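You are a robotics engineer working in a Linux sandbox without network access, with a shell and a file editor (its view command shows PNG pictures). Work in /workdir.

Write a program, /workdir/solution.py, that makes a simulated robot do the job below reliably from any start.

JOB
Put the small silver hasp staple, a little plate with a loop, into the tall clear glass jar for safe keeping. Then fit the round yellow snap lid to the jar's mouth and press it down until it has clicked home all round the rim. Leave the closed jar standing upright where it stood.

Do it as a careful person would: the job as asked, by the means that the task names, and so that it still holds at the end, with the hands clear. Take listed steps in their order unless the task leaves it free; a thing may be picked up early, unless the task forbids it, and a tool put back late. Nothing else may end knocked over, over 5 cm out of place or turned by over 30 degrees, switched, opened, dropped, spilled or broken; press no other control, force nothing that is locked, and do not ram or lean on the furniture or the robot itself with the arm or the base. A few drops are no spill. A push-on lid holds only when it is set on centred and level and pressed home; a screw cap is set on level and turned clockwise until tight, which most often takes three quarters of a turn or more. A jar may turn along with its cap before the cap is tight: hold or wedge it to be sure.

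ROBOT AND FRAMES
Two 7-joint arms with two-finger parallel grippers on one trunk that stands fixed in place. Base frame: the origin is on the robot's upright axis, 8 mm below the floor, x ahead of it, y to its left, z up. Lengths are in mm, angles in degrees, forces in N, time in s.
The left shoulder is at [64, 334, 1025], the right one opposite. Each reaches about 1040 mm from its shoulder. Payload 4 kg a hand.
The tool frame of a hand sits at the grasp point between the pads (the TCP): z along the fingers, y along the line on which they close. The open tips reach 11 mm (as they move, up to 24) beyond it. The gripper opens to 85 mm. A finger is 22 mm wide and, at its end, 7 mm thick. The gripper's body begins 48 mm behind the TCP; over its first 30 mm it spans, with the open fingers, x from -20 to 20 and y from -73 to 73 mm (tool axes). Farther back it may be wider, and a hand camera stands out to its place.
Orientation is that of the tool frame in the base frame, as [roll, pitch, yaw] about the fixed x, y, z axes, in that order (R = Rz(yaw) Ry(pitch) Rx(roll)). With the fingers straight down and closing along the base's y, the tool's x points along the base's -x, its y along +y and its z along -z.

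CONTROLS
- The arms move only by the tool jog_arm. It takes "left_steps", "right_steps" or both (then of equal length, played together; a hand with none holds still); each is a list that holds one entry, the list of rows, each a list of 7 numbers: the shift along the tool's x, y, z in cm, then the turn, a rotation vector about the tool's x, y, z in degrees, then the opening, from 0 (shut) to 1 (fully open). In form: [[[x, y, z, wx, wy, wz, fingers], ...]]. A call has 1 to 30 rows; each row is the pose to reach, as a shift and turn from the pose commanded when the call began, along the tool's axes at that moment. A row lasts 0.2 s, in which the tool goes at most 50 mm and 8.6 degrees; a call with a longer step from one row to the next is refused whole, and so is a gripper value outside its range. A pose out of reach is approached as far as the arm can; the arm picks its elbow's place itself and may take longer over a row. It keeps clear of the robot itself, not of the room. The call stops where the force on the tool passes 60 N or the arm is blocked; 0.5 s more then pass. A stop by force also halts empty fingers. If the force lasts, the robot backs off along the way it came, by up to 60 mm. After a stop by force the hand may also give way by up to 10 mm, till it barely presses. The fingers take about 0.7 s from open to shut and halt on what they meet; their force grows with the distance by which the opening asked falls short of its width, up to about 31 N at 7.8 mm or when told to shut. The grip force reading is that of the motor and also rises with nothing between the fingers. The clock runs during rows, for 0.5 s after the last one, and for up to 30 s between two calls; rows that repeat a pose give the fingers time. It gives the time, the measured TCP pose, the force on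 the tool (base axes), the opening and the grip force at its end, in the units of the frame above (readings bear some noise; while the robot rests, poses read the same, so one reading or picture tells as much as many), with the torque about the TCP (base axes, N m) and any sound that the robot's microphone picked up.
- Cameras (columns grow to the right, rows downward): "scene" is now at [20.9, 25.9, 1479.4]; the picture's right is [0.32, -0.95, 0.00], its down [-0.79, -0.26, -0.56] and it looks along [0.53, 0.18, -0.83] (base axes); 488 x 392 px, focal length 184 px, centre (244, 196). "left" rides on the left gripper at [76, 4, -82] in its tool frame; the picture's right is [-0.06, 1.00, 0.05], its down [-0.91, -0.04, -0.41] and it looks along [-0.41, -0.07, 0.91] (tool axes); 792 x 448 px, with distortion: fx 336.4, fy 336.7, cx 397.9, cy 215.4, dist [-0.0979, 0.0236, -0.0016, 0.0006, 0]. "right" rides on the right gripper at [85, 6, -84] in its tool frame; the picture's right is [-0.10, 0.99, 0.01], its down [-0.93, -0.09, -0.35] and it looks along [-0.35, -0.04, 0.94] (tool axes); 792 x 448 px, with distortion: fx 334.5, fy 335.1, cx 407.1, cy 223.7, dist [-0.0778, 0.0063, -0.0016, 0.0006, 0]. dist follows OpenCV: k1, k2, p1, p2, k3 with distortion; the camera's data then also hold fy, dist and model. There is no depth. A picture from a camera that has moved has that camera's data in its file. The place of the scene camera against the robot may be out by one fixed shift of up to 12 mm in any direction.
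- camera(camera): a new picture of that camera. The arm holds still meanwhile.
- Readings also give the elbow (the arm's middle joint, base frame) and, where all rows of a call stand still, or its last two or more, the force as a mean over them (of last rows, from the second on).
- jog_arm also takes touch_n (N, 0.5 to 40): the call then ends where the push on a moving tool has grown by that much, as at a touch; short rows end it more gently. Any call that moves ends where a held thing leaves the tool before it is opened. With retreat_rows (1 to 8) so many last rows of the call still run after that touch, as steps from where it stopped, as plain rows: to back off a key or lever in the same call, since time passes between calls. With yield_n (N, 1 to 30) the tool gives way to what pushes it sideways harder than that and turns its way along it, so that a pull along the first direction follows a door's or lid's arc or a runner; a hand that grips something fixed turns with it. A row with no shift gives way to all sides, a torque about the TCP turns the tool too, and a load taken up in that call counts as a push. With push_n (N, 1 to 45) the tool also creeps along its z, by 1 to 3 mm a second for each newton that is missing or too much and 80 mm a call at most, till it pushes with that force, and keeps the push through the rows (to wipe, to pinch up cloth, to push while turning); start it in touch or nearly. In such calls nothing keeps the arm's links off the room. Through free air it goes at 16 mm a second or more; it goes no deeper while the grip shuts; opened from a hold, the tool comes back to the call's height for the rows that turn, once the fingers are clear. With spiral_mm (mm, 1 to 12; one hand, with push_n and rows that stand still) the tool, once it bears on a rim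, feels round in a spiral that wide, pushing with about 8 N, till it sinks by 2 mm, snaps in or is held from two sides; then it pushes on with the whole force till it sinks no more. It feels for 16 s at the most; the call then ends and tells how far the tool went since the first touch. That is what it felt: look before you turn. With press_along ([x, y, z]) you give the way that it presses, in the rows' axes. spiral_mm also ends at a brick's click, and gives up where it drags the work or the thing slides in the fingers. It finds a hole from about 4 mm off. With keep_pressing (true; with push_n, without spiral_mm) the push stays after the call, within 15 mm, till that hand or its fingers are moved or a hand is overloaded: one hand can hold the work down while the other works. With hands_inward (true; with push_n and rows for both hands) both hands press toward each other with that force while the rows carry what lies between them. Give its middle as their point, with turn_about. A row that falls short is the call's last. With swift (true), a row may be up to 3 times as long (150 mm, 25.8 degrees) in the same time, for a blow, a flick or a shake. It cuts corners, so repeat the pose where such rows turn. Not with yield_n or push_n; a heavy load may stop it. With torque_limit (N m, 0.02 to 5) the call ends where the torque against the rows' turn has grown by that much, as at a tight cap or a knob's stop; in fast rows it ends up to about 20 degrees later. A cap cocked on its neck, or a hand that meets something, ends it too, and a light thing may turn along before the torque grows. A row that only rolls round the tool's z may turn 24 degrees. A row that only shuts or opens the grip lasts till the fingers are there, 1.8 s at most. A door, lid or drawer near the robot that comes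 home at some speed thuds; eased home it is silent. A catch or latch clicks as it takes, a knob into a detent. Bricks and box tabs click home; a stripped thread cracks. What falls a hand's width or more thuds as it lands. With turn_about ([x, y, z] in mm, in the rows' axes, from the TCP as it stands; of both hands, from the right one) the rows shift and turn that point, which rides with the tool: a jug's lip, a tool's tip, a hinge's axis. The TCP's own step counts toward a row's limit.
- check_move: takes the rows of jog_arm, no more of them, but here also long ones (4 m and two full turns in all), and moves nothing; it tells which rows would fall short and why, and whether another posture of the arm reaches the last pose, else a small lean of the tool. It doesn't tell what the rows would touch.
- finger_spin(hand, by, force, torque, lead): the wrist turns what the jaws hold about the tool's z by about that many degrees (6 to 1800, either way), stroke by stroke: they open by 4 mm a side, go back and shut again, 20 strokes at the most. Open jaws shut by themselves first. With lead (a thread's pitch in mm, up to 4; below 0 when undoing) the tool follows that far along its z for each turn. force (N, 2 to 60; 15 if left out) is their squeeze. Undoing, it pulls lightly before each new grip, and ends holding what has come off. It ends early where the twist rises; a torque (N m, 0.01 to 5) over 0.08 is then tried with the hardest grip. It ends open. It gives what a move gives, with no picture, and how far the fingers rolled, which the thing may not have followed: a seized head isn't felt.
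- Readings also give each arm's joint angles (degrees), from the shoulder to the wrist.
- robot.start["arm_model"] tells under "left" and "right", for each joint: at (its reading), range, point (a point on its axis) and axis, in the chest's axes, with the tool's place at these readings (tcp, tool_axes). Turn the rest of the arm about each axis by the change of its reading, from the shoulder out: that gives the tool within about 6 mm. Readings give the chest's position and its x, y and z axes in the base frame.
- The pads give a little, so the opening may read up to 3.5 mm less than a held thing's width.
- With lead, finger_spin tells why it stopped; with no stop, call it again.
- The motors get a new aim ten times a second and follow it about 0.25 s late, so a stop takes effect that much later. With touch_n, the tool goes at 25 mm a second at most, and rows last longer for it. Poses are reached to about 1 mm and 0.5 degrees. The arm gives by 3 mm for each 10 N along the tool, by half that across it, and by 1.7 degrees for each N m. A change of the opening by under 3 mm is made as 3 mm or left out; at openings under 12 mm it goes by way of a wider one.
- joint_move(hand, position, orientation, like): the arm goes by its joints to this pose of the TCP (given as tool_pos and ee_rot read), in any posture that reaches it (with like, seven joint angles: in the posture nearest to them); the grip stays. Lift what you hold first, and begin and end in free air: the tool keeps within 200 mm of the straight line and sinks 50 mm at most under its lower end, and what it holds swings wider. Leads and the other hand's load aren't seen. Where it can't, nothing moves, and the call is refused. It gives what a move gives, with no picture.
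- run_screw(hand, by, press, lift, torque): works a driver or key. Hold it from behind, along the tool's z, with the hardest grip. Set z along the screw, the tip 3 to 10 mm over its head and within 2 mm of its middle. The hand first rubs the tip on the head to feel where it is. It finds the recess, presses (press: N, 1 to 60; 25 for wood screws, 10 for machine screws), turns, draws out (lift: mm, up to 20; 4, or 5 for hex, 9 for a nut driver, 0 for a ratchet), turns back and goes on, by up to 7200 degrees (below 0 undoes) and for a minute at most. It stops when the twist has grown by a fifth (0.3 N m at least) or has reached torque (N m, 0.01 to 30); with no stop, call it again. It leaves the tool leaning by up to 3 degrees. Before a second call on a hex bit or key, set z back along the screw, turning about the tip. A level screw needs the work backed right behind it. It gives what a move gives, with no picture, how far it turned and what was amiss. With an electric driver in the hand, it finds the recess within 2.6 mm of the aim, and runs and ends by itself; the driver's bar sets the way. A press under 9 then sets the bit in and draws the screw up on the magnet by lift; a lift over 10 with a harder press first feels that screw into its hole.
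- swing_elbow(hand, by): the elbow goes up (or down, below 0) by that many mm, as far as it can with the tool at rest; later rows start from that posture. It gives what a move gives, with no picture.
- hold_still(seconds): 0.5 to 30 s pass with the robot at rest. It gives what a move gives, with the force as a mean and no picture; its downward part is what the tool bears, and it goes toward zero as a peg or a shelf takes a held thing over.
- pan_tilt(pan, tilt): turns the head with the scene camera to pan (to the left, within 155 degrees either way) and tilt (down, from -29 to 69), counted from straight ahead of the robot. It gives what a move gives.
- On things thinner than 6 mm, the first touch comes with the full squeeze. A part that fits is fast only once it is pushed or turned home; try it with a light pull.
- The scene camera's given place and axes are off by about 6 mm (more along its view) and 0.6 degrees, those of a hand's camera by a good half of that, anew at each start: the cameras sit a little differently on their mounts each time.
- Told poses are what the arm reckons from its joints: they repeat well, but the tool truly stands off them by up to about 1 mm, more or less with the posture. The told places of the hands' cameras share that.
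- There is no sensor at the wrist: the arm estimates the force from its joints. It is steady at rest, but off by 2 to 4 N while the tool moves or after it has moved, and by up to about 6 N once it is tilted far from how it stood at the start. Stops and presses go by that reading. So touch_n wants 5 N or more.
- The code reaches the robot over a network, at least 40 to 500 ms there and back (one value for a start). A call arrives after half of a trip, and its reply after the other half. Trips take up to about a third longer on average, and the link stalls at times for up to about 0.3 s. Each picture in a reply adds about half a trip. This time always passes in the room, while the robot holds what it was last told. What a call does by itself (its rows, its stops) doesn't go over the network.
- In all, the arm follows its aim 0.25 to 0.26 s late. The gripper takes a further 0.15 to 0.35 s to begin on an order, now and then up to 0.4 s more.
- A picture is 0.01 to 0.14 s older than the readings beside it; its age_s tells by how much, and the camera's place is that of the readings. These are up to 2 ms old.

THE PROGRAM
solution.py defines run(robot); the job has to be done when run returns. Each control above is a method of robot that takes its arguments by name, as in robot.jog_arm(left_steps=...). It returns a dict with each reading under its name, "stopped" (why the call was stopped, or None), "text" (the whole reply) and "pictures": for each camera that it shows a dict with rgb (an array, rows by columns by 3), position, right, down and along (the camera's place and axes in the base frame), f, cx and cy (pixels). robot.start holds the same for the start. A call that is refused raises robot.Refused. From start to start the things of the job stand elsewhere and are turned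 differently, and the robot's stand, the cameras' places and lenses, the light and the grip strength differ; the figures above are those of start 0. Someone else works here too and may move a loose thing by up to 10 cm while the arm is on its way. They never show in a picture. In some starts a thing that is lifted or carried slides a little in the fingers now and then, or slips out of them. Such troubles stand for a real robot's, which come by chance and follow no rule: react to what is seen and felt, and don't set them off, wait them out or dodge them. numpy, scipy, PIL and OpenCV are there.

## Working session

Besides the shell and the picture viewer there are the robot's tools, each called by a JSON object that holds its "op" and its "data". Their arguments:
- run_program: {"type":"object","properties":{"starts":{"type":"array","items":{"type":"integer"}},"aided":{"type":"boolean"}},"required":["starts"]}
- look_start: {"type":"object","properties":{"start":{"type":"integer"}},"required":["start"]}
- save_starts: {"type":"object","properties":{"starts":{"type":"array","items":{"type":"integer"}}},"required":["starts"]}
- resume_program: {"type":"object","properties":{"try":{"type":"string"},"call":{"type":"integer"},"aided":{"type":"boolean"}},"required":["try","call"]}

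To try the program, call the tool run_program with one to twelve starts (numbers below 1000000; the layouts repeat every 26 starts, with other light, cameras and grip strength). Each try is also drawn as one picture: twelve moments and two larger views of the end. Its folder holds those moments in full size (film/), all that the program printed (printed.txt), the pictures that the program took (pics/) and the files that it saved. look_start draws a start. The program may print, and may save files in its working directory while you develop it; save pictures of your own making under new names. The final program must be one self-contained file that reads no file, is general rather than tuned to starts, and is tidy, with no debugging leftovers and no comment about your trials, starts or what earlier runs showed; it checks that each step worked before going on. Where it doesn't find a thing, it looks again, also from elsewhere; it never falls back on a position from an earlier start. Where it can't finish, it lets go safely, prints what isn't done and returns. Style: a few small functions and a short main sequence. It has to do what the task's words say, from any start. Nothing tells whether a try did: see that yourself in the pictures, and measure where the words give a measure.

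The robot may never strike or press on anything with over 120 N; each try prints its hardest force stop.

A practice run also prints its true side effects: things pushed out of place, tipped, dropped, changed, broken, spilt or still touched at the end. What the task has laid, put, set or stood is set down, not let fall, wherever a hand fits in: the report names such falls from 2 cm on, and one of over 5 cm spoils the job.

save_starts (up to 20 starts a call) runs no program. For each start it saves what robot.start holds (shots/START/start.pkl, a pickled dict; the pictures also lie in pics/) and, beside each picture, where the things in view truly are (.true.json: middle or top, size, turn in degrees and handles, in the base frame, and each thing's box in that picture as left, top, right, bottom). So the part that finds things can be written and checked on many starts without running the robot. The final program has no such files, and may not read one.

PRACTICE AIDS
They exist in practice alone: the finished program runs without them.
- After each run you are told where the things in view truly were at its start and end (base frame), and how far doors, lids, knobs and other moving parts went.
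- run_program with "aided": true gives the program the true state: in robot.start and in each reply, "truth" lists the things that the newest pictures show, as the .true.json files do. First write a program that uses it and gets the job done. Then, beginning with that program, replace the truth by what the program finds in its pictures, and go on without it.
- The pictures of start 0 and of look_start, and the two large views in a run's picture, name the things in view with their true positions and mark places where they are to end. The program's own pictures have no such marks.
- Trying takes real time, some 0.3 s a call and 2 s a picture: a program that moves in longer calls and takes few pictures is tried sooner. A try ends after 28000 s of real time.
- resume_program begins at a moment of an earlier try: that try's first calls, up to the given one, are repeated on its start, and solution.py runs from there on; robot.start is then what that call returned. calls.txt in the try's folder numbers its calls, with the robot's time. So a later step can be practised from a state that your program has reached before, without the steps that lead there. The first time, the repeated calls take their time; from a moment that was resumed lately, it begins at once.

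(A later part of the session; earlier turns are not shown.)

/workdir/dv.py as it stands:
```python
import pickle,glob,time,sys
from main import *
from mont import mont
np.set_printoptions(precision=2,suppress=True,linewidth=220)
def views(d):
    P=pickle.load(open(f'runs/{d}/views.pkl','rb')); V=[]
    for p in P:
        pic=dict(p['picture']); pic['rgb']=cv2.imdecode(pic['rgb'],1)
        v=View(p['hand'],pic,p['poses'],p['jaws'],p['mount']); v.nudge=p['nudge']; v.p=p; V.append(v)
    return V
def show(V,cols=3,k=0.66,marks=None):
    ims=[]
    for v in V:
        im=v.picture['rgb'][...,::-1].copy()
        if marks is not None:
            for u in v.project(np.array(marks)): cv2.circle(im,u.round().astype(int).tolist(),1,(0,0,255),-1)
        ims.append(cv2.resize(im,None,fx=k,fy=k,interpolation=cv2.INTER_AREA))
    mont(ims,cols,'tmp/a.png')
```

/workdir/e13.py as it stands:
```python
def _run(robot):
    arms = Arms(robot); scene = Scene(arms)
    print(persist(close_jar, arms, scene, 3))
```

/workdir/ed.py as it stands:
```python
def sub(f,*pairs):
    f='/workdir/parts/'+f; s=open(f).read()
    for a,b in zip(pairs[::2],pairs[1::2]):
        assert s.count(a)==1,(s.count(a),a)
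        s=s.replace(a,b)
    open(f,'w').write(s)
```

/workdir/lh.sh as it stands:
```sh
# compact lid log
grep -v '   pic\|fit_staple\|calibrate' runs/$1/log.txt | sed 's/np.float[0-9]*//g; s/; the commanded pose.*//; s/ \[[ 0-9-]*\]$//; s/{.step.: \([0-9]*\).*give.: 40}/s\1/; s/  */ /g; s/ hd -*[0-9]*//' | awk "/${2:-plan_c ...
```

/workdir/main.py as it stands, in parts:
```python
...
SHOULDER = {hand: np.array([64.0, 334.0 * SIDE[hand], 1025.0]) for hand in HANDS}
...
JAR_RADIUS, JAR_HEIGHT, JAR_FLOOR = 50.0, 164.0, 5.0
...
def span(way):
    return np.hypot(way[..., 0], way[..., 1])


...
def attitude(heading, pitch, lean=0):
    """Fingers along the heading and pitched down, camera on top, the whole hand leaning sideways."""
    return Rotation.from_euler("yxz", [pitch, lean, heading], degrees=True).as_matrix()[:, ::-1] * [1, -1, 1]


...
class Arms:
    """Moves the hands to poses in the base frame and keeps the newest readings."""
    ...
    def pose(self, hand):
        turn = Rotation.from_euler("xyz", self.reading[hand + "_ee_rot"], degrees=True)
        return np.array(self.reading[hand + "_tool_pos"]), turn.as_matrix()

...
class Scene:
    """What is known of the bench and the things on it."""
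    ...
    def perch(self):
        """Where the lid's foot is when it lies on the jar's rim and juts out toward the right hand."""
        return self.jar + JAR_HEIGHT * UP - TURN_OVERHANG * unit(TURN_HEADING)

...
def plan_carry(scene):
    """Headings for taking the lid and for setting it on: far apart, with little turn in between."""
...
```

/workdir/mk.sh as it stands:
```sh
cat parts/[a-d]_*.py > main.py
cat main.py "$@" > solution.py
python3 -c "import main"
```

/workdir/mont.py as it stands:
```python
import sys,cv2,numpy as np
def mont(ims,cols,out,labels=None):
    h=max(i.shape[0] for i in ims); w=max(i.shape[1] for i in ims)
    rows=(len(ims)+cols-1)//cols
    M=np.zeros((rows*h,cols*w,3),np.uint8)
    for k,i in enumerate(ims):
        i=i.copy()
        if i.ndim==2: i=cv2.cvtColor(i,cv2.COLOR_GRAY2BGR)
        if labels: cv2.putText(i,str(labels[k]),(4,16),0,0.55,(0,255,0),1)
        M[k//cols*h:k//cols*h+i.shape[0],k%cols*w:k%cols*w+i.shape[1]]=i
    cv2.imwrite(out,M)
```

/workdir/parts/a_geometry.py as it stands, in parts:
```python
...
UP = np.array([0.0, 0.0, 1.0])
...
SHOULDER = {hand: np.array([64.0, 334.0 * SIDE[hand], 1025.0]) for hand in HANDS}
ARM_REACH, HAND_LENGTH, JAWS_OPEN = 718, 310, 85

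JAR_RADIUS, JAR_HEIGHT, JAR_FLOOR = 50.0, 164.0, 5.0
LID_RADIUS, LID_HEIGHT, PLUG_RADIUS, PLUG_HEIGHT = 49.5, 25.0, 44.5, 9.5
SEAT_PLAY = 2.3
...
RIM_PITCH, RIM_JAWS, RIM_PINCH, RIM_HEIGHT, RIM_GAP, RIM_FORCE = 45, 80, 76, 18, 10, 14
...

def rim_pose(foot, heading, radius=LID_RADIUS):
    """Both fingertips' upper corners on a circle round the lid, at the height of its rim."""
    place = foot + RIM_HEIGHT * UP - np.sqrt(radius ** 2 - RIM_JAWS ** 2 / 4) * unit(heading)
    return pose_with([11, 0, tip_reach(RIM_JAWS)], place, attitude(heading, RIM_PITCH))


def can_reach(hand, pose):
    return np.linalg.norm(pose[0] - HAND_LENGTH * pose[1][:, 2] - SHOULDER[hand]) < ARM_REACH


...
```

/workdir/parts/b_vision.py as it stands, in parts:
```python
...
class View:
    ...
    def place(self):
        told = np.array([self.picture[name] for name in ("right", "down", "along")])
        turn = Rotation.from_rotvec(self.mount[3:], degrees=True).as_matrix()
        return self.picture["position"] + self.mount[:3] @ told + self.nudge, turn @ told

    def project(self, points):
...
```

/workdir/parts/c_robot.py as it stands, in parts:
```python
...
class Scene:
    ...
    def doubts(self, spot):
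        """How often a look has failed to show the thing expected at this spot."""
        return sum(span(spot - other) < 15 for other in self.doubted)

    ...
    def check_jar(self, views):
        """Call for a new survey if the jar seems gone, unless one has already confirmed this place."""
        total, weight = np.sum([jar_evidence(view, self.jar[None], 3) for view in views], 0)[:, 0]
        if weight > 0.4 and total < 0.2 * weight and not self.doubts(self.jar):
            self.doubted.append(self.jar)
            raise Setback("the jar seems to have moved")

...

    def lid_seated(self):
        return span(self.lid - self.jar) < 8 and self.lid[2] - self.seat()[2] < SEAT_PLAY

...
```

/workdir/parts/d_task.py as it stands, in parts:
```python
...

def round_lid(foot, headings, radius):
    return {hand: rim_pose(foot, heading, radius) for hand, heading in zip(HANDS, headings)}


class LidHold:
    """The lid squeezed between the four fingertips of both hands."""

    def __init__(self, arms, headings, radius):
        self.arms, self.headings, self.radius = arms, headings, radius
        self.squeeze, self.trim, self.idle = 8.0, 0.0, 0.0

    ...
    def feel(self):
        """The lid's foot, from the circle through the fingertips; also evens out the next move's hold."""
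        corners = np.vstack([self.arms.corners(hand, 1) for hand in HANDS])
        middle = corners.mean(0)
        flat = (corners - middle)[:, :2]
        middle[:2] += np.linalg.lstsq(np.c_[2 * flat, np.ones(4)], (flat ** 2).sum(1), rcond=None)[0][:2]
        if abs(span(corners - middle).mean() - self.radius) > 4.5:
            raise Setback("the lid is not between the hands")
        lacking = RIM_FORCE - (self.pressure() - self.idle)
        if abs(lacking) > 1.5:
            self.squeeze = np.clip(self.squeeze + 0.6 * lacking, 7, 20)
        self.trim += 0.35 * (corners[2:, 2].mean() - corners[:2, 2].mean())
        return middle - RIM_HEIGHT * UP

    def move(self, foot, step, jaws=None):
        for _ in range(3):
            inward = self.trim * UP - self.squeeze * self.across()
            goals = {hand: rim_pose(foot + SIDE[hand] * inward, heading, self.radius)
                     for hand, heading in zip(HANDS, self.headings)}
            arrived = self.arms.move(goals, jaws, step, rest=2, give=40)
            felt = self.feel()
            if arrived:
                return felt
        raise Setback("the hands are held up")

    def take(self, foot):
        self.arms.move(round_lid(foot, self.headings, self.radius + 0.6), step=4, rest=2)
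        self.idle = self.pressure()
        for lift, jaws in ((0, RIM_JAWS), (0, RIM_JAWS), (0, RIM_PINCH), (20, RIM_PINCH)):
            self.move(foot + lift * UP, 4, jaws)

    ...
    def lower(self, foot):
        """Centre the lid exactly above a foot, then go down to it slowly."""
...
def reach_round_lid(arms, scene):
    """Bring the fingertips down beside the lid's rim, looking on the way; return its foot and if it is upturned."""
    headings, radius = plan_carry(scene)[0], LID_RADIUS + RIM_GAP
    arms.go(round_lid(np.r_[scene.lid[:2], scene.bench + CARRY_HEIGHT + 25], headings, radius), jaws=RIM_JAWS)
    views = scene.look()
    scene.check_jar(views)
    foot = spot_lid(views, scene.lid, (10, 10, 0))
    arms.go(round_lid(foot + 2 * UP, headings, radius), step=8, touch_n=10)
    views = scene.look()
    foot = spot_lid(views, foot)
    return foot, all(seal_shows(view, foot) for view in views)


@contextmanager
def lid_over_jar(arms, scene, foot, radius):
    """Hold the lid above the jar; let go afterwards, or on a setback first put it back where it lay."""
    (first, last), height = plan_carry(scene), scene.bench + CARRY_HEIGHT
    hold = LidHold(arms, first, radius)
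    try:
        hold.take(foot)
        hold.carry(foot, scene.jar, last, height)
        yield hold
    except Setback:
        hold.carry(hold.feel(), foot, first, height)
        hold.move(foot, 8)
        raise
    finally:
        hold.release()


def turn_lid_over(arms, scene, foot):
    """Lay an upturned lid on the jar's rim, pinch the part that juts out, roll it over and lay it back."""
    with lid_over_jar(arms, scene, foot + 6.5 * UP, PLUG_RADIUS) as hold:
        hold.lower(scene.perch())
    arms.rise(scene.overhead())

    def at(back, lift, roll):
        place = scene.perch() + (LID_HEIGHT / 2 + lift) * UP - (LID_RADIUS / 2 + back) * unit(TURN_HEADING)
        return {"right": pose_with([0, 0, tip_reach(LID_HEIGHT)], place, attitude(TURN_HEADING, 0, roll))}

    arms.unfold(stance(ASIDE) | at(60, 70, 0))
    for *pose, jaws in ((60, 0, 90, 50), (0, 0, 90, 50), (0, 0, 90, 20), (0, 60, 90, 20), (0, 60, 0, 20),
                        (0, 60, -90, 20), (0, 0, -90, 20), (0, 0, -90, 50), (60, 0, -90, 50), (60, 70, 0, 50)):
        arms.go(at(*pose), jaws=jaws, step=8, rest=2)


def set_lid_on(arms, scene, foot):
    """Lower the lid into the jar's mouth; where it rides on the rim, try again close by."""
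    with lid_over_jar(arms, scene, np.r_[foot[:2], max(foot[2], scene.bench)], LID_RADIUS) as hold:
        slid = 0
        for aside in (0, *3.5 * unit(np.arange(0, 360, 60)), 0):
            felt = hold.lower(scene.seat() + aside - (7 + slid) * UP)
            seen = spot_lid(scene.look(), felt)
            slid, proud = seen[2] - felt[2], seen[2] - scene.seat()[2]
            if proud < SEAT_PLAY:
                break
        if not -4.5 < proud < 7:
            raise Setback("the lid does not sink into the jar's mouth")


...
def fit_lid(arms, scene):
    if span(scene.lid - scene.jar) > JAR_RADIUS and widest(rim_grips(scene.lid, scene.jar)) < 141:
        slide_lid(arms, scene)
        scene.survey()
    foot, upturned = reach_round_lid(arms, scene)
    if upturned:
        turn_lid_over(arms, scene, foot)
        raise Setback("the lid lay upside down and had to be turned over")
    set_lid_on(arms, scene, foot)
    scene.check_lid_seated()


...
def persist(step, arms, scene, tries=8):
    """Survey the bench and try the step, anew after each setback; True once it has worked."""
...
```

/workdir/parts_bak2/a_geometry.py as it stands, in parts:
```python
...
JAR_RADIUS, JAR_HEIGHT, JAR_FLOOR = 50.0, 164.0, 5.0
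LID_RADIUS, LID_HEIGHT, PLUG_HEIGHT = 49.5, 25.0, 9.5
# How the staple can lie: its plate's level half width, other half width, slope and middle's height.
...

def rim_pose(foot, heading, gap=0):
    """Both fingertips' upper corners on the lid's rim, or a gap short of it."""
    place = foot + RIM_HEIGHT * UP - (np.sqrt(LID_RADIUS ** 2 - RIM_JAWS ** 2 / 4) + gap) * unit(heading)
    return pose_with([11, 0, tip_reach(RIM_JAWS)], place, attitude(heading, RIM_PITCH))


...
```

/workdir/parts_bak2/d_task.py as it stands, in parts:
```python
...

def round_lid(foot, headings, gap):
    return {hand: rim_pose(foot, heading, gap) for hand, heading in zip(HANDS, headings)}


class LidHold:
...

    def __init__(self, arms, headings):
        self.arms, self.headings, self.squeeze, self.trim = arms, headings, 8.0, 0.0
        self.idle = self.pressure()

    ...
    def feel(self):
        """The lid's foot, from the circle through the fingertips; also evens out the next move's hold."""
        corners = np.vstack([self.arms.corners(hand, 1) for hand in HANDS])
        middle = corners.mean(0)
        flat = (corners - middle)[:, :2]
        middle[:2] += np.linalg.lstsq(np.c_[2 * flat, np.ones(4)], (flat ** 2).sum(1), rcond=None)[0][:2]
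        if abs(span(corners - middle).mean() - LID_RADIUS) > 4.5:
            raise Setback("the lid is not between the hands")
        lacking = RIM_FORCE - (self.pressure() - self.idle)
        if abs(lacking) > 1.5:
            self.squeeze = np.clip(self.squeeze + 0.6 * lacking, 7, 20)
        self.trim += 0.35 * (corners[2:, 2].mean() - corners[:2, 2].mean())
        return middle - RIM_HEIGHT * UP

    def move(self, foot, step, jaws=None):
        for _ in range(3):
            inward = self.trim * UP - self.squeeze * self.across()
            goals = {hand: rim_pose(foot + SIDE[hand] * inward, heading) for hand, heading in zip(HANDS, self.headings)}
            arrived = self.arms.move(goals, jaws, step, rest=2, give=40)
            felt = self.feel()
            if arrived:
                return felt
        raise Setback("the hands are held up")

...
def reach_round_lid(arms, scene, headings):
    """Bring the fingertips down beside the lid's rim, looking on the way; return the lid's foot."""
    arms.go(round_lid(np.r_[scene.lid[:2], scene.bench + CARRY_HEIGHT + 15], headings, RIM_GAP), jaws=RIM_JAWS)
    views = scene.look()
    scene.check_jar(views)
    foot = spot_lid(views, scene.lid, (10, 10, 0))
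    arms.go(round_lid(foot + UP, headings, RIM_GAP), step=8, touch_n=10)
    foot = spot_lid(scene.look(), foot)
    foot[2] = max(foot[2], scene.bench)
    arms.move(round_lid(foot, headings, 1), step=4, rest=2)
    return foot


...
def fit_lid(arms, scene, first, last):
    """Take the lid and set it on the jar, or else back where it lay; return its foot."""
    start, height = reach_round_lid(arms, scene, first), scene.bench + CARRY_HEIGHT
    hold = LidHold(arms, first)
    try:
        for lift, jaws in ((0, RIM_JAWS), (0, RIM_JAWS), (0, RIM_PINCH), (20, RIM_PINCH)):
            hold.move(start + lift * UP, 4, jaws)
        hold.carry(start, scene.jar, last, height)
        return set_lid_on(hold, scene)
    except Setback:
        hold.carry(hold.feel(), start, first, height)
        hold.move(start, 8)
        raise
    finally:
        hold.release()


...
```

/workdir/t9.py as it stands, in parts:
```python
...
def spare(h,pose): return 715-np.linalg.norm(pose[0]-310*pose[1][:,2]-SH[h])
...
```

View /workdir/runs/035_start5/film.png

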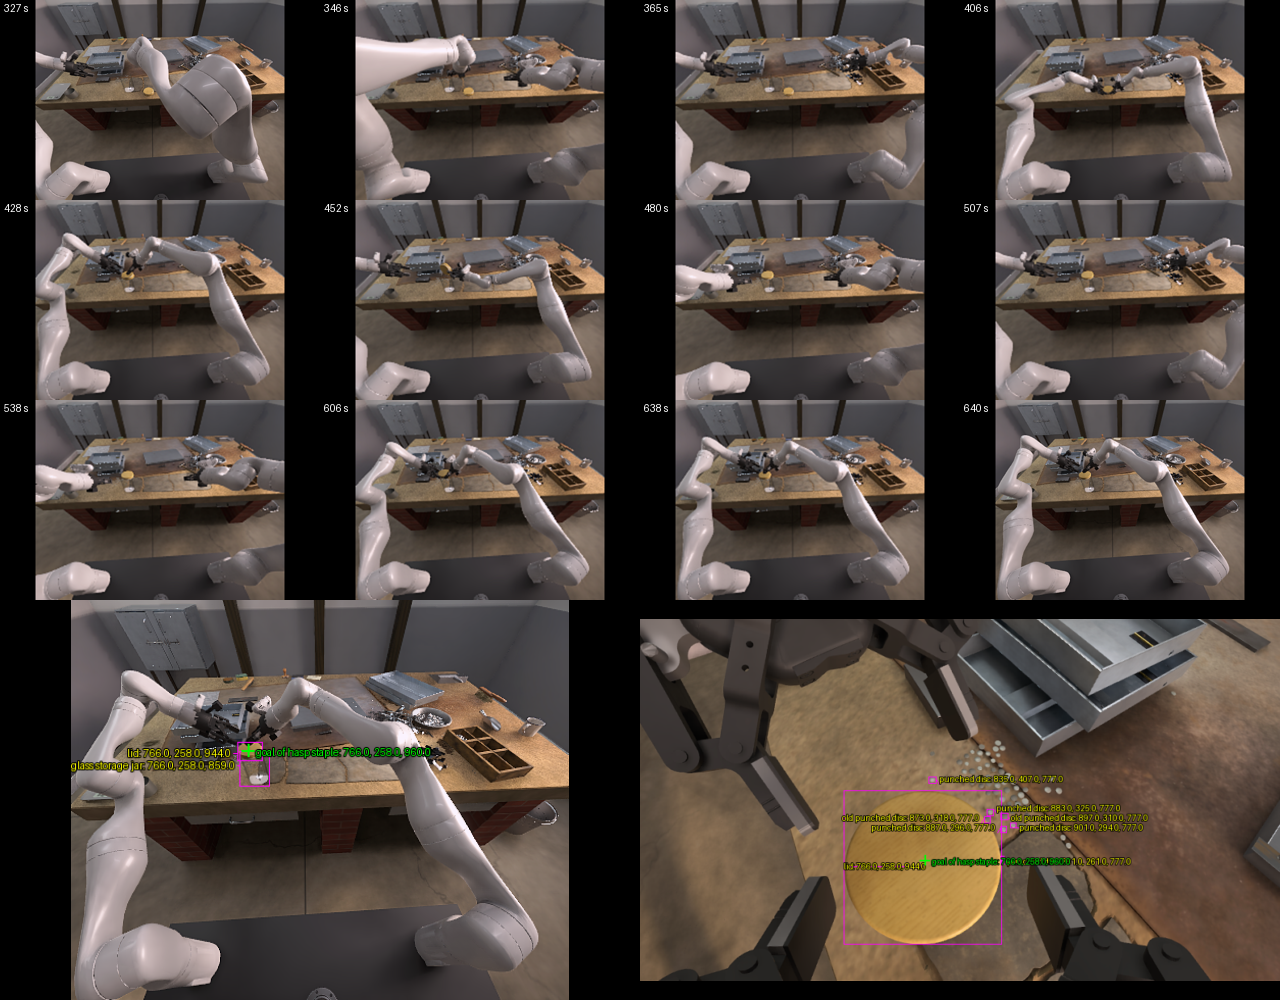

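```bash
cd /workdir && python3 - <<'E'
from ed import sub
sub('d_task.py','''at(60, 70, 0))
''','''at(60, 70, 30))
''','''if span(scene.lid - scene.jar) > JAR_RADIUS and widest''','''if not scene.lid_on_jar() and widest''')
sub('c_robot.py','''and not self.doubts(self.jar):''','''and not self.doubts(self.jar) and not self.lid_on_jar():''',
'''    def lid_seated(self):''','''    def lid_on_jar(self):
        return span(self.lid - self.jar) < JAR_RADIUS

    def lid_seated(self):''')
E
sh mk.sh parts/z_dev.py e13.py; awk '{print}' runs/016_start25/calls.txt | cut -c1-90 | sed -n '105,150p'; grep -n 'TRUTH lid' runs/016_start25/log.txt
```

```text
105 324.1 s jog_arm
106 328.0 s jog_arm
107 329.4 s jog_arm
108 330.9 s jog_arm
109 331.9 s jog_arm
110 333.4 s jog_arm
111 337.3 s joint_move
112 346.6 s joint_move
113 347.4 s jog_arm
114 347.6 s camera
115 347.8 s camera
116 356.0 s joint_move
117 366.1 s joint_move
118 366.9 s jog_arm
119 367.0 s camera
120 367.3 s camera
121 376.0 s joint_move
122 384.0 s joint_move
123 384.9 s jog_arm
124 385.0 s camera
125 385.2 s camera
126 393.4 s jog_arm
127 401.6 s jog_arm
128 403.8 s jog_arm
129 405.1 s jog_arm
130 407.7 s jog_arm
131 410.4 s jog_arm
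132 412.2 s jog_arm
133 416.9 s joint_move
134 422.3 s joint_move
135 423.1 s jog_arm
136 423.2 s camera
137 423.5 s camera
138 431.7 s joint_move
139 440.7 s joint_move
140 441.5 s jog_arm
141 441.6 s camera
142 441.9 s camera
143 450.6 s joint_move
144 460.2 s joint_move
145 461.1 s jog_arm
146 461.2 s camera
147 461.4 s camera
148 464.6 s jog_arm
149 470.3 s joint_move
150 475.7 s joint_move
6:      TRUTH lid [696.0, -239.0, 794.0] 0 -102.0
164:      TRUTH lid [640.0, -240.0, 794.0] 0 -102.0
273:      TRUTH lid [644.0, -227.0, 794.0] 180 25.0
```

{"op": "resume_program", "data": {"try": "016_start25", "call": 110, "aided": true}}

```text
start 25: the program ran to its end; ended at 635 s after 102 calls; force stops 0; side effects: none; picture: runs/036_start25/film.png
truly, at the start (base frame, mm): hasp staple middle [784.0, -13.0, 792.0], turned -166.0 degrees; glass storage jar middle [688.0, -102.0, 863.0], turned 80.0 degrees
truly, at the end (base frame, mm): hasp staple middle [683.0, -97.0, 797.0], turned -122.0 degrees; glass storage jar middle [688.0, -102.0, 863.0], turned 80.0 degrees; lid middle [633.0, -242.0, 794.0], turned 24.0 degrees; ball-pein hammer middle [926.0, -487.0, 794.0], turned 33.0 degrees; spare bolt guide middle [936.0, -554.0, 786.0], turned -21.0 degrees
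truly, parts that move: hinge leaf turns from 0 (shut) to -180 (open) degrees: 0 at the start, 0 to 0 on the way, 0 at the end; front bolt guide slides from 29 (shut) to 85 (open) mm: 41.4 at the start, 29.2 to 84 on the way, 41.4 at the end; hinge leaf turns from 0 (shut) to -180 (open) degrees: -86.6 at the start, -86.6 to -86.6 on the way, -86.6 at the end; hinge leaf turns from 0 (shut) to -180 (open) degrees: -19.1 at the start, -19.1 to -19.1 on the way, -19.1 at the end; hinge leaf turns from 0 (shut) to -180 (open) degrees: 0 at the start, 0 to 0 on the way, 0 at the end; hinge leaf turns from 0 (shut) to -180 (open) degrees: 0 at the start, 0 to 0 on the way, 0 at the end; hinge leaf turns from 0 (shut) to -180 (open) degrees: 0 at the start, 0 to 0 on the way, 0 at the end; hinge leaf turns from 0 (shut) to -180 (open) degrees: 0 at the start, 0 to 0 on the way, 0 at the end
close_jar: the lid is not between the hands
close_jar: the lid is not between the hands
close_jar: a hand fell short of its goal
False
```

```bash
cd /workdir && sh lh.sh 036_start25 'search' 75 | cut -c1-230
```

```text
 search jar_evidence survey [ 687.5 -101.56 779. ] 0.59
 search lid_evidence match_lid/survey [ 695. -210.62 779. ] 0.52
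 search lid_evidence match_lid/survey [ 653.75 -108.44 939.5 ] 0.09
 plan_slide slide_lid/fit_lid/close_jar [ 639. -238.62 779. ]
 plan_reach slide_lid/fit_lid/close_jar ('right', 20, array([ 0.57, -0. , -0.82]))
387.9 slide_lid/fit_lid {'jaws': 0} True  | err [ 0. -0.4 -0.3] F [-1.2, -2.6, -0.4] op 0.0 | err [-0. -0. -0.2] F [-2.6, 1.8, 0.8] op 0.0
396.2 slide_lid/fit_lid {'step': 10, 'touch_n': 10} True  | err [ 0.3 0.3 -0.4] F [-2.0, -0.2, -0.4] op 0.0
398.2 slide_lid/fit_lid/close_jar {'step': 2, 'touch_n': 6} False stopped in row 7 (right hand): the force on the tool changed by as much as was asked | err [-0.1 0.4 18.7] F [-1.8, -0.1, 1.7] op 0.0
399.4 slide_lid/fit_lid/close_jar s3 True  | err [0.2 0. 7.9] F [-6.2, -0.6, 12.2] op 0.0
402.3 slide_lid/fit_lid/close_jar s6 True  | err [ 3.6 -0.4 7.7] F [-0.1, 1.3, 9.4] op 0.0
404.9 back_off/rise {'step': 20} True  | err [ 0. -0.2 -0.3] F [-1.4, -1.1, -0.4] op 0.0 | err [-1. -0.2 -0.5] F [-0.7, -0.2, -0.1] op 0.0
406.7 rise/slide_lid/fit_lid {'jaws': 85} True  | err [-0.1 -0.2 -0.2] F [-1.5, -1.1, -0.4] op 85.1 | err [-0.2 -0.3 -0. ] F [-1.5, 0.5, -0.2] op 84.8
 TRUTH hasp staple [683.0, -97.0, 797.0] 0 -122.0
 TRUTH glass storage jar [688.0, -102.0, 863.0] 0 80.0
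 TRUTH lid [640.0, -241.0, 794.0] 180 26.0
 search jar_evidence survey/fit_lid/close_jar [ 687.81 -101.56 779.68] 0.55
 search lid_evidence match_lid/survey/fit_lid [ 639.38 -240.31 779.68] 0.42
 search lid_evidence match_lid/survey/fit_lid [702.19 -98.44 945.81] 0.09
 plan_carry reach_round_lid/fit_lid/close_jar (array([-45, 111]), array([-51, 105]))
460.0 reach_round_lid/fit_lid {'jaws': 80} True  | err [-0.4 0.1 0. ] F [0.4, -1.5, -0.6] op 80.0 | err [-1.1 -0.5 -0.5] F [-1.9, 0.6, 1.1] op 80.0
 check_jar [1.16 1.25]
 search lid_evidence match_lid/spot_lid/reach_round_lid [ 638.75 -242.19 779.68] 0.6
469.7 reach_round_lid/fit_lid {'step': 8, 'touch_n': 10} True  | err [-0.1 -0.1 -0.5] F [-1.1, -0.8, 1.3] op 80.0 | err [-0.3 0.3 -0.1] F [-1.0, 0.1, -0.1] op 80.0
 search lid_evidence match_lid/spot_lid/reach_round_lid [ 639.06 -241.88 774.68] 0.74
 plan_carry lid_over_jar/turn_lid_over (array([-45, 111]), array([-51, 105]))
472.4 take/lid_over_jar {'step': 4, 'rest': 2} True  | err [-0.7 0.3 0.9] F [-4.3, 1.2, 2.9] op 80.6 | err [ 1.2 -2. 1.5] F [-0.1, -1.4, -0.5] op 80.3
474.6 move/take/lid_over_jar (80, 4) True  | err [-3.5 4.4 1.2] F [-11.1, 11.4, 5.3] op 82.6 | err [ 5.2 -8.5 3.3] F [6.5, -8.2, 0.6] op 81.6 felt [ 640.05 -243.48 783.86] squeeze 9.9 pressure 10.8 idle 2.2 trim 0.6
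476.7 move/take/lid_over_jar (80, 4) True  | err [-1.6 4.1 5.4] F [-7.6, 10.2, 8.1] op 82.6 | err [ 3.9 -5.8 5.4] F [3.6, -6.9, 4.5] op 82.6 felt [ 639.52 -242.89 787.21] squeeze 13.5 pressure 8.0 idle 2.2 trim 0.1
478.4 move/take/lid_over_jar (76, 4) True  | err [-2.6 4.1 8.4] F [-11.2, 12.8, 12.2] op 79.4 | err [ 5.9 -8.1 6.5] F [7.6, -7.3, 5.0] op 86.1 felt [ 642.54 -248.4 789.37] squeeze 15.2 pressure 11.3 idle 2.2 trim 0.0
480.8 move/take/lid_over_jar (76, 4) False stopped in row 7 (left hand): the held thing left the tool | err [-1.2 1.9 -2.5] F [-1.5, 0.1, -1.1] op 78.1 | err [ 2. -3. 3.9] F [-1.7, -1.3, 3.8] op 76.2
482.5 back_off/release {'jaws': 85, 'step': 7, 'rest': 2} True  | err [ 0.1 -1.1 1. ] F [-2.1, -1.1, -2.4] op 85.1 | err [-0.6 0.7 -1.9] F [-1.8, -0.7, 1.9] op 85.1
484.0 back_off/release {'jaws': 85, 'step': 7, 'rest': 2} True  | err [ 0.3 -0.5 1.4] F [-0.4, -1.6, 0.4] op 85.1 | err [-0.8 0.6 -2.6] F [-2.2, 2.6, 0.0] op 85.1
486.8 back_off/rise {'step': 20} True  | err [-0.1 -0.2 1.6] F [0.3, -1.1, -1.0] op 85.1 | err [-0.4 1.6 -2.6] F [-3.0, 2.4, -0.6] op 85.1
 search jar_evidence survey [ 687.5 -101.56 779.62] 0.56
 search lid_evidence match_lid/survey [ 638.75 -247.81 779.62] 0.4
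 search lid_evidence match_lid/survey [703.12 -96.56 945.12] 0.09
 plan_carry reach_round_lid/fit_lid/close_jar (array([-45, 111]), array([-51, 105]))
545.2 reach_round_lid/fit_lid {'jaws': 80} True  | err [-0.5 -0.1 -0.4] F [0.2, -0.8, -0.7] op 80.3 | err [-1.5 -0. -0.4] F [-2.0, 1.2, -0.4] op 80.0
 check_jar [1.13 1.22]
 search lid_evidence match_lid/spot_lid/reach_round_lid [ 639.38 -249.06 779.62] 0.58
554.9 reach_round_lid/fit_lid {'step': 8, 'touch_n': 10} True  | err [-0.5 -0.3 -0.2] F [0.7, 0.5, 0.5] op 80.3 | err [-0.1 0.1 -0.6] F [-3.9, 0.8, 0.6] op 80.0
 search lid_evidence match_lid/spot_lid/reach_round_lid [ 639.69 -248.75 774.31] 0.75
 plan_carry lid_over_jar/turn_lid_over (array([-45, 111]), array([-51, 105]))
557.6 take/lid_over_jar {'step': 4, 'rest': 2} True  | err [-0.9 0.3 0.7] F [-4.5, 3.2, 2.6] op 81.3 | err [ 1. -1.9 1.5] F [0.7, -4.0, 1.6] op 80.6
559.8 move/take/lid_over_jar (80, 4) True  | err [-3.1 4.3 1.8] F [-10.6, 11.8, 5.1] op 82.6 | err [ 7.1 -11.2 7.8] F [8.0, -10.9, 5.1] op 76.2 felt [ 640.47 -249.22 785.25] squeeze 10.3 pressure 10.1 idle 4.4 trim 1.4
561.0 move/take/lid_over_jar (80, 4) True  | err [-3.5 4.2 1.9] F [-11.2, 12.0, 5.7] op 80.6 | err [ 5.9 -8.6 6.7] F [8.9, -8.1, 7.3] op 83.5 felt [ 641.97 -252.99 785.53] squeeze 13.0 pressure 9.5 idle 4.4 trim 2.4
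562.8 move/take/lid_over_jar (76, 4) True  | err [-4.9 6.3 1.2] F [-14.2, 16.5, 6.3] op 80.6 | err [ 8.7 -13.1 11. ] F [9.4, -12.7, 12.0] op 79.4 felt [ 641.64 -252.01 786.72] squeeze 13.0 pressure 14.2 idle 4.4 trim 3.9
564.4 move/take/lid_over_jar (76, 4) False stopped in row 6 (left hand): the held thing left the tool | err [-0.4 -0.2 -1.2] F [-0.7, -1.2, -1.3] op 84.8 | err [-0.1 -0.3 -0.9] F [0.1, 0.1, -2.0] op 75.5 felt [ 634.08 -246. 799.91
566.0 move/take/lid_over_jar (76, 4) True  | err [-3.5 -0.8 4.7] F [-6.0, 4.5, 6.6] op 77.1 | err [ 2.3 -5.3 -1.8] F [5.0, -4.4, -2.9] op 76.2
567.3 back_off/release {'jaws': 85, 'step': 7, 'rest': 2} True  | err [-0.4 0.7 0.3] F [-1.4, 0.3, 2.1] op 85.8 | err [ 0.1 -0.5 -0.3] F [-0.6, -1.8, -3.1] op 85.1
568.7 back_off/release {'jaws': 85, 'step': 7, 'rest': 2} True  | err [ 0.1 -0.2 -0.1] F [0.1, -1.3, 1.1] op 85.1 | err [-0.2 0.4 0. ] F [-1.1, 2.0, 0.1] op 85.1
571.6 back_off/rise {'step': 20} True  | err [-0.6 0. 0.6] F [0.2, -1.4, -0.4] op 85.1 | err [0.1 0.7 0.4] F [-2.4, 0.6, -2.0] op 85.1
 TRUTH lid [633.0, -242.0, 794.0] 180 24.0
 search jar_evidence survey [ 687.5 -101.25 779.92] 0.54
 search lid_evidence match_lid/survey [ 632.81 -241.25 779.92] 0.38
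 search lid_evidence match_lid/survey [702.81 -96.25 944.8 ] 0.1
 plan_carry reach_round_lid/fit_lid/close_jar (array([-48, 114]), array([-57, 105]))
631.0 reach_round_lid/fit_lid {'jaws': 80} True  | err [0.7 0.5 0.5] F [-0.8, -0.8, -0.8] op 80.0 | err [-0.8 -1.7 0.2] F [-1.2, 2.7, 1.2] op 80.3
 check_jar [1.09 1.19]
 search lid_evidence match_lid/spot_lid/reach_round_lid [ 632.19 -243.12 779.92] 0.59
632.5 reach_round_lid/fit_lid {'step': 8, 'touch_n': 10} False  | err [ 0.2 1.9 204.5] F [0.1, -1.0, 0.9] op 80.0 | err [ -0.4 -0. 213.4] F [0.3, 0.1, -1.0] op 80.3
634.1 back_off/rise {'step': 20} True  | err [0.2 0.1 1.3] F [-0.2, -1.4, -1.4] op 80.0 | err [-1. -0.1 -0.3] F [-2.5, 1.0, -3.0] op 80.3
635.3 rise {'jaws': 85} True  | err [0.1 0. 1.3] F [-0.2, -1.3, -1.4] op 85.1 | err [-1. 0. -0.4] F [-2.5, 1.0, -2.8] op 85.1
```

```bash
cd /workdir && sh lh.sh 035_start5 'take' 10 | cut -c1-230; echo; sh lh.sh 035_start5 '^588.9' 7 | cut -c1-230; echo; grep -A3 '^632.5' runs/036_start25/log.txt | cut -c1-300; ls runs/036_start25/pics | tail -8
```

```text
398.1 take/lid_over_jar {'step': 4, 'rest': 2} True  | err [-0.3 0.7 0.3] F [0.8, 3.7, 1.7] op 80.4 | err [ 0.1 -0.9 0.4] F [1.2, -3.7, -2.7] op 80.8
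400.5 move/take/lid_over_jar (80, 4) True  | err [2.5 7.8 0.4] F [0.4, 11.6, 0.9] op 81.6 | err [ 3.1 -7.5 0.5] F [-0.7, -8.4, -0.8] op 81.6 felt [711.01 69.83 780.4 ] squeeze 12.6 pressure 6.3 idle 3.7 trim 0.0
402.2 move/take/lid_over_jar (80, 4) True  | err [ 3.8 11.9 -0. ] F [-0.6, 17.2, 1.0] op 82.0 | err [ 4.5 -11.5 0.4] F [-0.9, -13.0, 1.0] op 81.6 felt [712.53 70.19 780.14] squeeze 14.2 pressure 11.4 idle 3.7 trim 0.1
403.6 move/take/lid_over_jar (76, 4) True  | err [ 4.8 13.7 -0.1] F [1.0, 18.3, 0.8] op 82.4 | err [ 5. -12.9 0.4] F [-2.6, -16.5, 1.2] op 81.6 felt [713.37 70.74 780.16] squeeze 14.2 pressure 13.6 idle 3.7 trim 0.1
406.0 move/take/lid_over_jar (76, 4) True  | err [ 5.1 13.7 -1.4] F [1.8, 18.0, -0.9] op 82.4 | err [ 5. -12.9 -0.8] F [-2.3, -15.0, -1.6] op 81.6 felt [713.46 70.83 798.84] squeeze 14.2 pressure 12.7 idle 3.7 trim 0.2
409.7 move/carry/lid_over_jar (None, 15) True  | err [ 5.1 13.6 -1.8] F [1.0, 16.5, -0.3] op 82.0 | err [ 4.6 -12.6 -1.4] F [-1.0, -17.0, -2.1] op 81.6 felt [713.22 70.95 965.57] squeeze 14.2 pressure 13.0 idle 3.7 trim 0.2
412.3 move/carry/lid_over_jar (None, 15) True  | err [ 5. 15.2 -1.2] F [6.0, 18.2, 0.5] op 81.6 | err [ 3.5 -11.8 -2.1] F [-5.6, -17.8, -2.6] op 81.6 felt [741.89 166.3 965.42] squeeze 14.2 pressure 14.6 idle 3.7 trim -0.3
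414.9 move/carry/lid_over_jar (None, 15) True  | err [ 4.9 17.9 -0.8] F [11.1, 20.3, 0.8] op 81.2 | err [ 1.8 -9.4 -2.7] F [-10.1, -18.2, -3.1] op 81.6 felt [770.17 263.28 965.25] squeeze 12.5 pressure 16.8 idle 3.7 trim -0.7
417.6 move/lower/turn_lid_over (None, 5) True  | err [ 4.5 14.5 -0.4] F [7.7, 16.5, 0.5] op 81.2 | err [ 1.7 -9.5 -3.2] F [-4.2, -13.8, -2.9] op 81.6 felt [753.38 232.8 961.24] squeeze 13.7 pressure 12.1 idle 3.7 trim -1.1


588.9 take/lid_over_jar {'step': 4, 'rest': 2} True  | err [-0.4 0.5 0.2] F [-0.4, 2.2, 0.9] op 80.4 | err [ 0.1 -0.3 -0.5] F [-1.2, 0.5, -1.6] op 80.4
590.7 move/take/lid_over_jar (80, 4) True  | err [ 1.5 5.6 -0.1] F [3.0, 7.1, -0.5] op 81.2 | err [ 0.8 -3.7 0.6] F [-3.2, -4.5, 2.0] op 81.6 felt [750.33 233.07 941.67] squeeze 13.2 pressure 5.3 idle 0.9 trim 0.3
592.4 move/take/lid_over_jar (80, 4) True  | err [ 3.7 11.1 -0.4] F [3.5, 10.2, -0.1] op 82.0 | err [ 1.8 -6.9 0.7] F [-6.6, -10.8, 0.5] op 82.0 felt [752.08 234.52 941.81] squeeze 15.5 pressure 10.2 idle 0.9 trim 0.5
593.9 move/take/lid_over_jar (76, 4) True  | err [ 4.4 13.5 -0.5] F [7.4, 15.2, -0.1] op 82.4 | err [ 1.9 -8.8 0.9] F [-8.3, -14.1, 2.0] op 82.0 felt [752.67 235.14 941.85] squeeze 15.5 pressure 14.7 idle 0.9 trim 0.6
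596.3 move/take/lid_over_jar (76, 4) True  | err [ 3.9 13.6 -1.7] F [8.0, 14.1, 0.0] op 82.4 | err [ 1.6 -8.5 -0.1] F [-9.0, -12.7, -2.0] op 82.0 felt [752.21 235.27 960.71] squeeze 15.5 pressure 13.5 idle 0.9 trim 0.7
597.7 move/carry/lid_over_jar (None, 15) True  | err [ 4.2 13.5 -1.9] F [7.2, 14.5, -1.1] op 82.4 | err [ 1.7 -8.8 -0.1] F [-7.3, -11.5, -0.4] op 82.0 felt [752.48 235.11 966.37] squeeze 15.5 pressure 12.9 idle 0.9 trim 0.8

632.5 reach_round_lid/fit_lid {'step': 8, 'touch_n': 10} False  
      l [ 591.6 -195.9 1005.8] err [  0.2   1.9 204.5] hd -48 F [0.1, -1.0, 0.9] op 80.0 [ 11  55 -71  79  84  46 -48]
      r [ 656.6 -298.9 1014.7] err [ -0.4  -0.  213.4] hd 114 F [0.3, 0.1, -1.0] op 80.3 [-20  71 -62  16  14 117 104]
634.1 back_off/rise {'step': 20} True  
245_left.json
245_left.png
246_right.json
246_right.png
248_left.json
248_left.png
249_right.json
249_right.png
```

```bash
cd /workdir && python3 -c "
from dv import *
V=views('035_start5')
ims=[]
for v in V[:6]+V[10:16]:
    c=np.array([708,69,790.]) if v in V[:6] else np.array([750,231,953.])
    u=v.project(c[None])[0].round().astype(int); d=np.linalg.norm(v.place()[0]-c); r=int(62*335/d*1.2)
    im=cv2.copyMakeBorder(v.picture['rgb'][...,::-1],400,400,400,400,0)
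    if not(0<u[0]<792 and 0<u[1]<448): continue
    ims.append(cv2.resize(im[u[1]+400-r:u[1]+400+r,u[0]+400-r:u[0]+400+r],(320,320),interpolation=cv2.INTER_CUBIC))
mont(ims,5,'tmp/a.png')"
```

```text
(no output)
```

View /workdir/tmp/a.png

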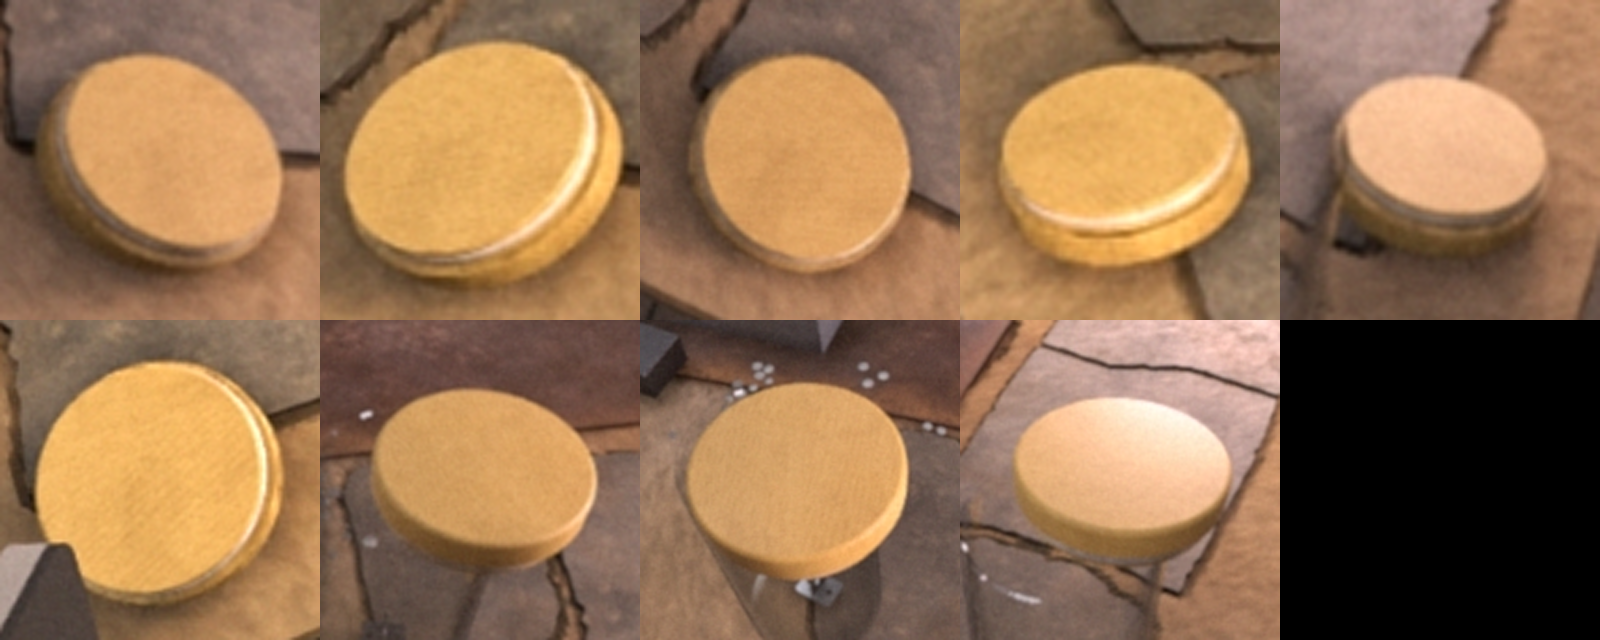

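```bash
cd /workdir && cat > t44.py <<'E'
import re,glob
from main import *
rows=[]
for f in sorted(glob.glob('runs/0[123]*/log.txt')):
    if int(f[5:8])<16: continue
    L=open(f).read().splitlines(); who=''
    for l in L:
        if re.match(r'\d',l): who=l.split()[1]; ok='True' in l
        m=re.match(r'\s+([lr]) \[([^]]*)\] err \[([^]]*)\] hd (-?\d+).*\[([^]]*)\]$',l)
        if m and (who.startswith(('reach_round','move/'))):
            h={'l':'left','r':'right'}[m[1]]; p=np.array(m[2].split(),float); hd=int(m[4]); j=np.array(m[5].replace('-',' -').split(),float)
            z=attitude(hd,45)[:,2]; w=p-310*z-SHOULDER[h]; d=np.linalg.norm(w)
            g=np.degrees(np.arccos(min(1,(d*d+314**2-421**2)/(2*d*314)))); a=np.degrees(np.arccos(w@z/d))
            rows.append((abs(j[5]),round(a-g,1),round(a),round(d),hd,f[5:-8],who[:12],ok))
rows.sort(reverse=True); seen=set()
for r in rows:
    if (r[5],r[4]) in seen: continue
    seen.add((r[5],r[4])); print(*r)
    if len(seen)>32: break
E
python3 t44.py
```

```text
118.0 116.5 126 727 114 023_start37 reach_round_ True
118.0 115.7 126 726 111 036_start25 reach_round_ True
117.0 122.0 128 732 114 036_start25 reach_round_ True
117.0 115.3 126 725 111 022_start25 reach_round_ True
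114.0 111.3 125 720 108 016_start25 reach_round_ True
114.0 110.2 121 726 96 017_start3 reach_round_ True
112.0 108.4 118 727 87 016_start13 reach_round_ True
112.0 108.2 118 726 87 017_start13 reach_round_ True
111.0 109.2 121 723 105 023_start49 reach_round_ True
104.0 102.4 115 723 99 017_start12 reach_round_ True
103.0 100.8 117 714 84 016_start13 reach_round_ True
101.0 101.7 119 711 108 022_start25 move/carry/f True
101.0 98.7 112 719 96 016_start7 reach_round_ True
101.0 98.4 114 715 90 016_start1 reach_round_ True
100.0 98.5 114 714 90 023_start44 reach_round_ True
98.0 99.4 118 707 105 016_start25 move/carry/f False
97.0 97.2 112 716 105 022_start25 move/carry/f True
94.0 84.9 106 697 -81 035_start5 reach_round_ True
93.0 89.6 106 713 -81 017_start5 move/carry/f True
93.0 88.8 102 720 -84 017_start9 move/carry/f True
92.0 88.4 105 712 -81 022_start5 move/carry/f True
92.0 87.5 105 710 -81 034_start5 move/carry/l True
91.0 92.8 111 708 86 017_start13 move/carry/f True
90.0 88.8 108 704 87 023_start43 reach_round_ True
87.0 83.6 100 713 -75 022_start19 move/carry/f True
87.0 83.1 97 718 -81 017_start2 move/carry/f True
86.0 86.5 104 709 93 017_start12 move/carry/f True
86.0 86.0 103 710 99 017_start8 move/carry/f True
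86.0 85.6 111 682 84 023_start41 reach_round_ True
86.0 84.9 117 653 102 017_start8 reach_round_ True
86.0 81.6 98 713 -84 023_start41 move/carry/f True
84.0 85.6 104 707 84 017_start13 move/carry/f True
83.0 82.1 111 668 93 017_start10 reach_round_ True
```

```bash
cd /workdir && cp -r parts parts_bak3 && python3 - <<'E'
from ed import sub
sub('a_geometry.py','''    return np.linalg.norm(pose[0] - HAND_LENGTH * pose[1][:, 2] - SHOULDER[hand]) < ARM_REACH
''','''    """Whether the pose leaves the arm some length, and the wrist some bend, to spare."""
    arm = pose[0] - HAND_LENGTH * pose[1][:, 2] - SHOULDER[hand]
    length = np.linalg.norm(arm)
    cosines = arm @ pose[1][:, 2] / length, (length ** 2 + FOREARM ** 2 - UPPER_ARM ** 2) / (2 * length * FOREARM)
    hand_angle, forearm_angle = np.degrees(np.arccos(np.clip(cosines, -1, 1)))
    return length < ARM_REACH and hand_angle - forearm_angle < WRIST_BEND
''','''ARM_REACH, HAND_LENGTH, JAWS_OPEN = 718, 310, 85''','''UPPER_ARM, FOREARM, HAND_LENGTH, JAWS_OPEN = 421, 314, 310, 85
ARM_REACH, WRIST_BEND = 718, 104''',
'''LID_RADIUS, LID_HEIGHT, PLUG_RADIUS, PLUG_HEIGHT = 49.5, 25.0, 44.5, 9.5''','''LID_RADIUS, LID_HEIGHT, PLUG_HEIGHT = 49.5, 25.0, 9.5''',
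'''def rim_pose(foot, heading, radius=LID_RADIUS):''','''def rim_pose(foot, heading, gap=0):''',
'''np.sqrt(radius ** 2 - RIM''','''np.sqrt((LID_RADIUS + gap) ** 2 - RIM''')
sub('d_task.py','''def round_lid(foot, headings, radius):
    return {hand: rim_pose(foot, heading, radius)''','''def round_lid(foot, headings, gap):
    return {hand: rim_pose(foot, heading, gap)''',
'''    def __init__(self, arms, headings, radius):
        self.arms, self.headings, self.radius = arms, headings, radius''','''    def __init__(self, arms, headings):
        self.arms, self.headings = arms, headings''',
'''- self.radius) > 4.5''','''- LID_RADIUS) > 4.5''',
'''inward, heading, self.radius)
                     for hand''','''inward, heading) for hand''',
'''self.radius + 0.6)''','''0.6)''',
'''    headings, radius = plan_carry(scene)[0], LID_RADIUS + RIM_GAP
''','''    headings = plan_carry(scene)[0]
''','''headings, radius), jaws=RIM_JAWS)''','''headings, RIM_GAP), jaws=RIM_JAWS)''',
'''headings, radius), step=8''','''headings, RIM_GAP), step=8''',
'''def lid_over_jar(arms, scene, foot, radius):''','''def lid_over_jar(arms, scene, foot):''',
'''LidHold(arms, first, radius)''','''LidHold(arms, first)''',
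'''foot + 6.5 * UP, PLUG_RADIUS) as hold:
        hold.lower(scene.perch())''','''np.r_[foot[:2], max(foot[2], scene.bench - 3)]) as hold:
        hold.lower(scene.perch() - 5 * UP)''',
''', LID_RADIUS) as hold:''',''') as hold:''')
E
cat > e13.py <<'E'
def _run(robot):
    arms = Arms(robot); scene = Scene(arms)
    scene.bench, scene.bench_error = 781, 0.4
    print(persist(close_jar, arms, scene, 3))
E
sh mk.sh parts/z_dev.py e13.py; ls shots | wc -l; ls *.py | tr '\n' ' '; grep -l 'plan_slide' *.py
```

```text
32
base.py data.py dv.py e1.py e10.py e11.py e12.py e13.py e2.py e3.py e4.py e5.py e6.py e7.py e8.py e9.py ed.py lidlib.py main.py mont.py ops.py seepics.py solution.py t1.py t10.py t11.py t12.py t13.py t14.py t2.py t3.py t4.py t40.py t41.py t42.py t43.py t44.py t5.py t6.py t7.py t8.py t9.py v_core.py v_find.py v_staple.py vis.py main.py
solution.py
```

{"op": "resume_program", "data": {"try": "016_start25", "call": 110, "aided": true}}

```text
start 25: the program ran to its end; ended at 653 s after 109 calls; force stops 0; side effects: none; picture: runs/037_start25/film.png
truly, at the start (base frame, mm): hasp staple middle [784.0, -13.0, 792.0], turned -166.0 degrees; glass storage jar middle [688.0, -102.0, 863.0], turned 80.0 degrees
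truly, at the end (base frame, mm): hasp staple middle [683.0, -97.0, 797.0], turned -122.0 degrees; glass storage jar middle [688.0, -102.0, 863.0], turned 80.0 degrees; lid middle [619.0, -230.0, 794.0], turned 45.0 degrees
truly, parts that move: hinge leaf turns from 0 (shut) to -180 (open) degrees: 0 at the start, 0 to 0 on the way, 0 at the end; front bolt guide slides from 29 (shut) to 85 (open) mm: 41.4 at the start, 41.4 to 41.4 on the way, 41.4 at the end; hinge leaf turns from 0 (shut) to -180 (open) degrees: -86.6 at the start, -86.6 to -86.6 on the way, -86.6 at the end; hinge leaf turns from 0 (shut) to -180 (open) degrees: 0 at the start, 0 to 0 on the way, 0 at the end; hinge leaf turns from 0 (shut) to -180 (open) degrees: -19.1 at the start, -19.1 to -19.1 on the way, -19.1 at the end; hinge leaf turns from 0 (shut) to -180 (open) degrees: 0 at the start, 0 to 0 on the way, 0 at the end
close_jar: the lid is not between the hands
close_jar: the lid is not between the hands
close_jar: the lid is not between the hands
False
```

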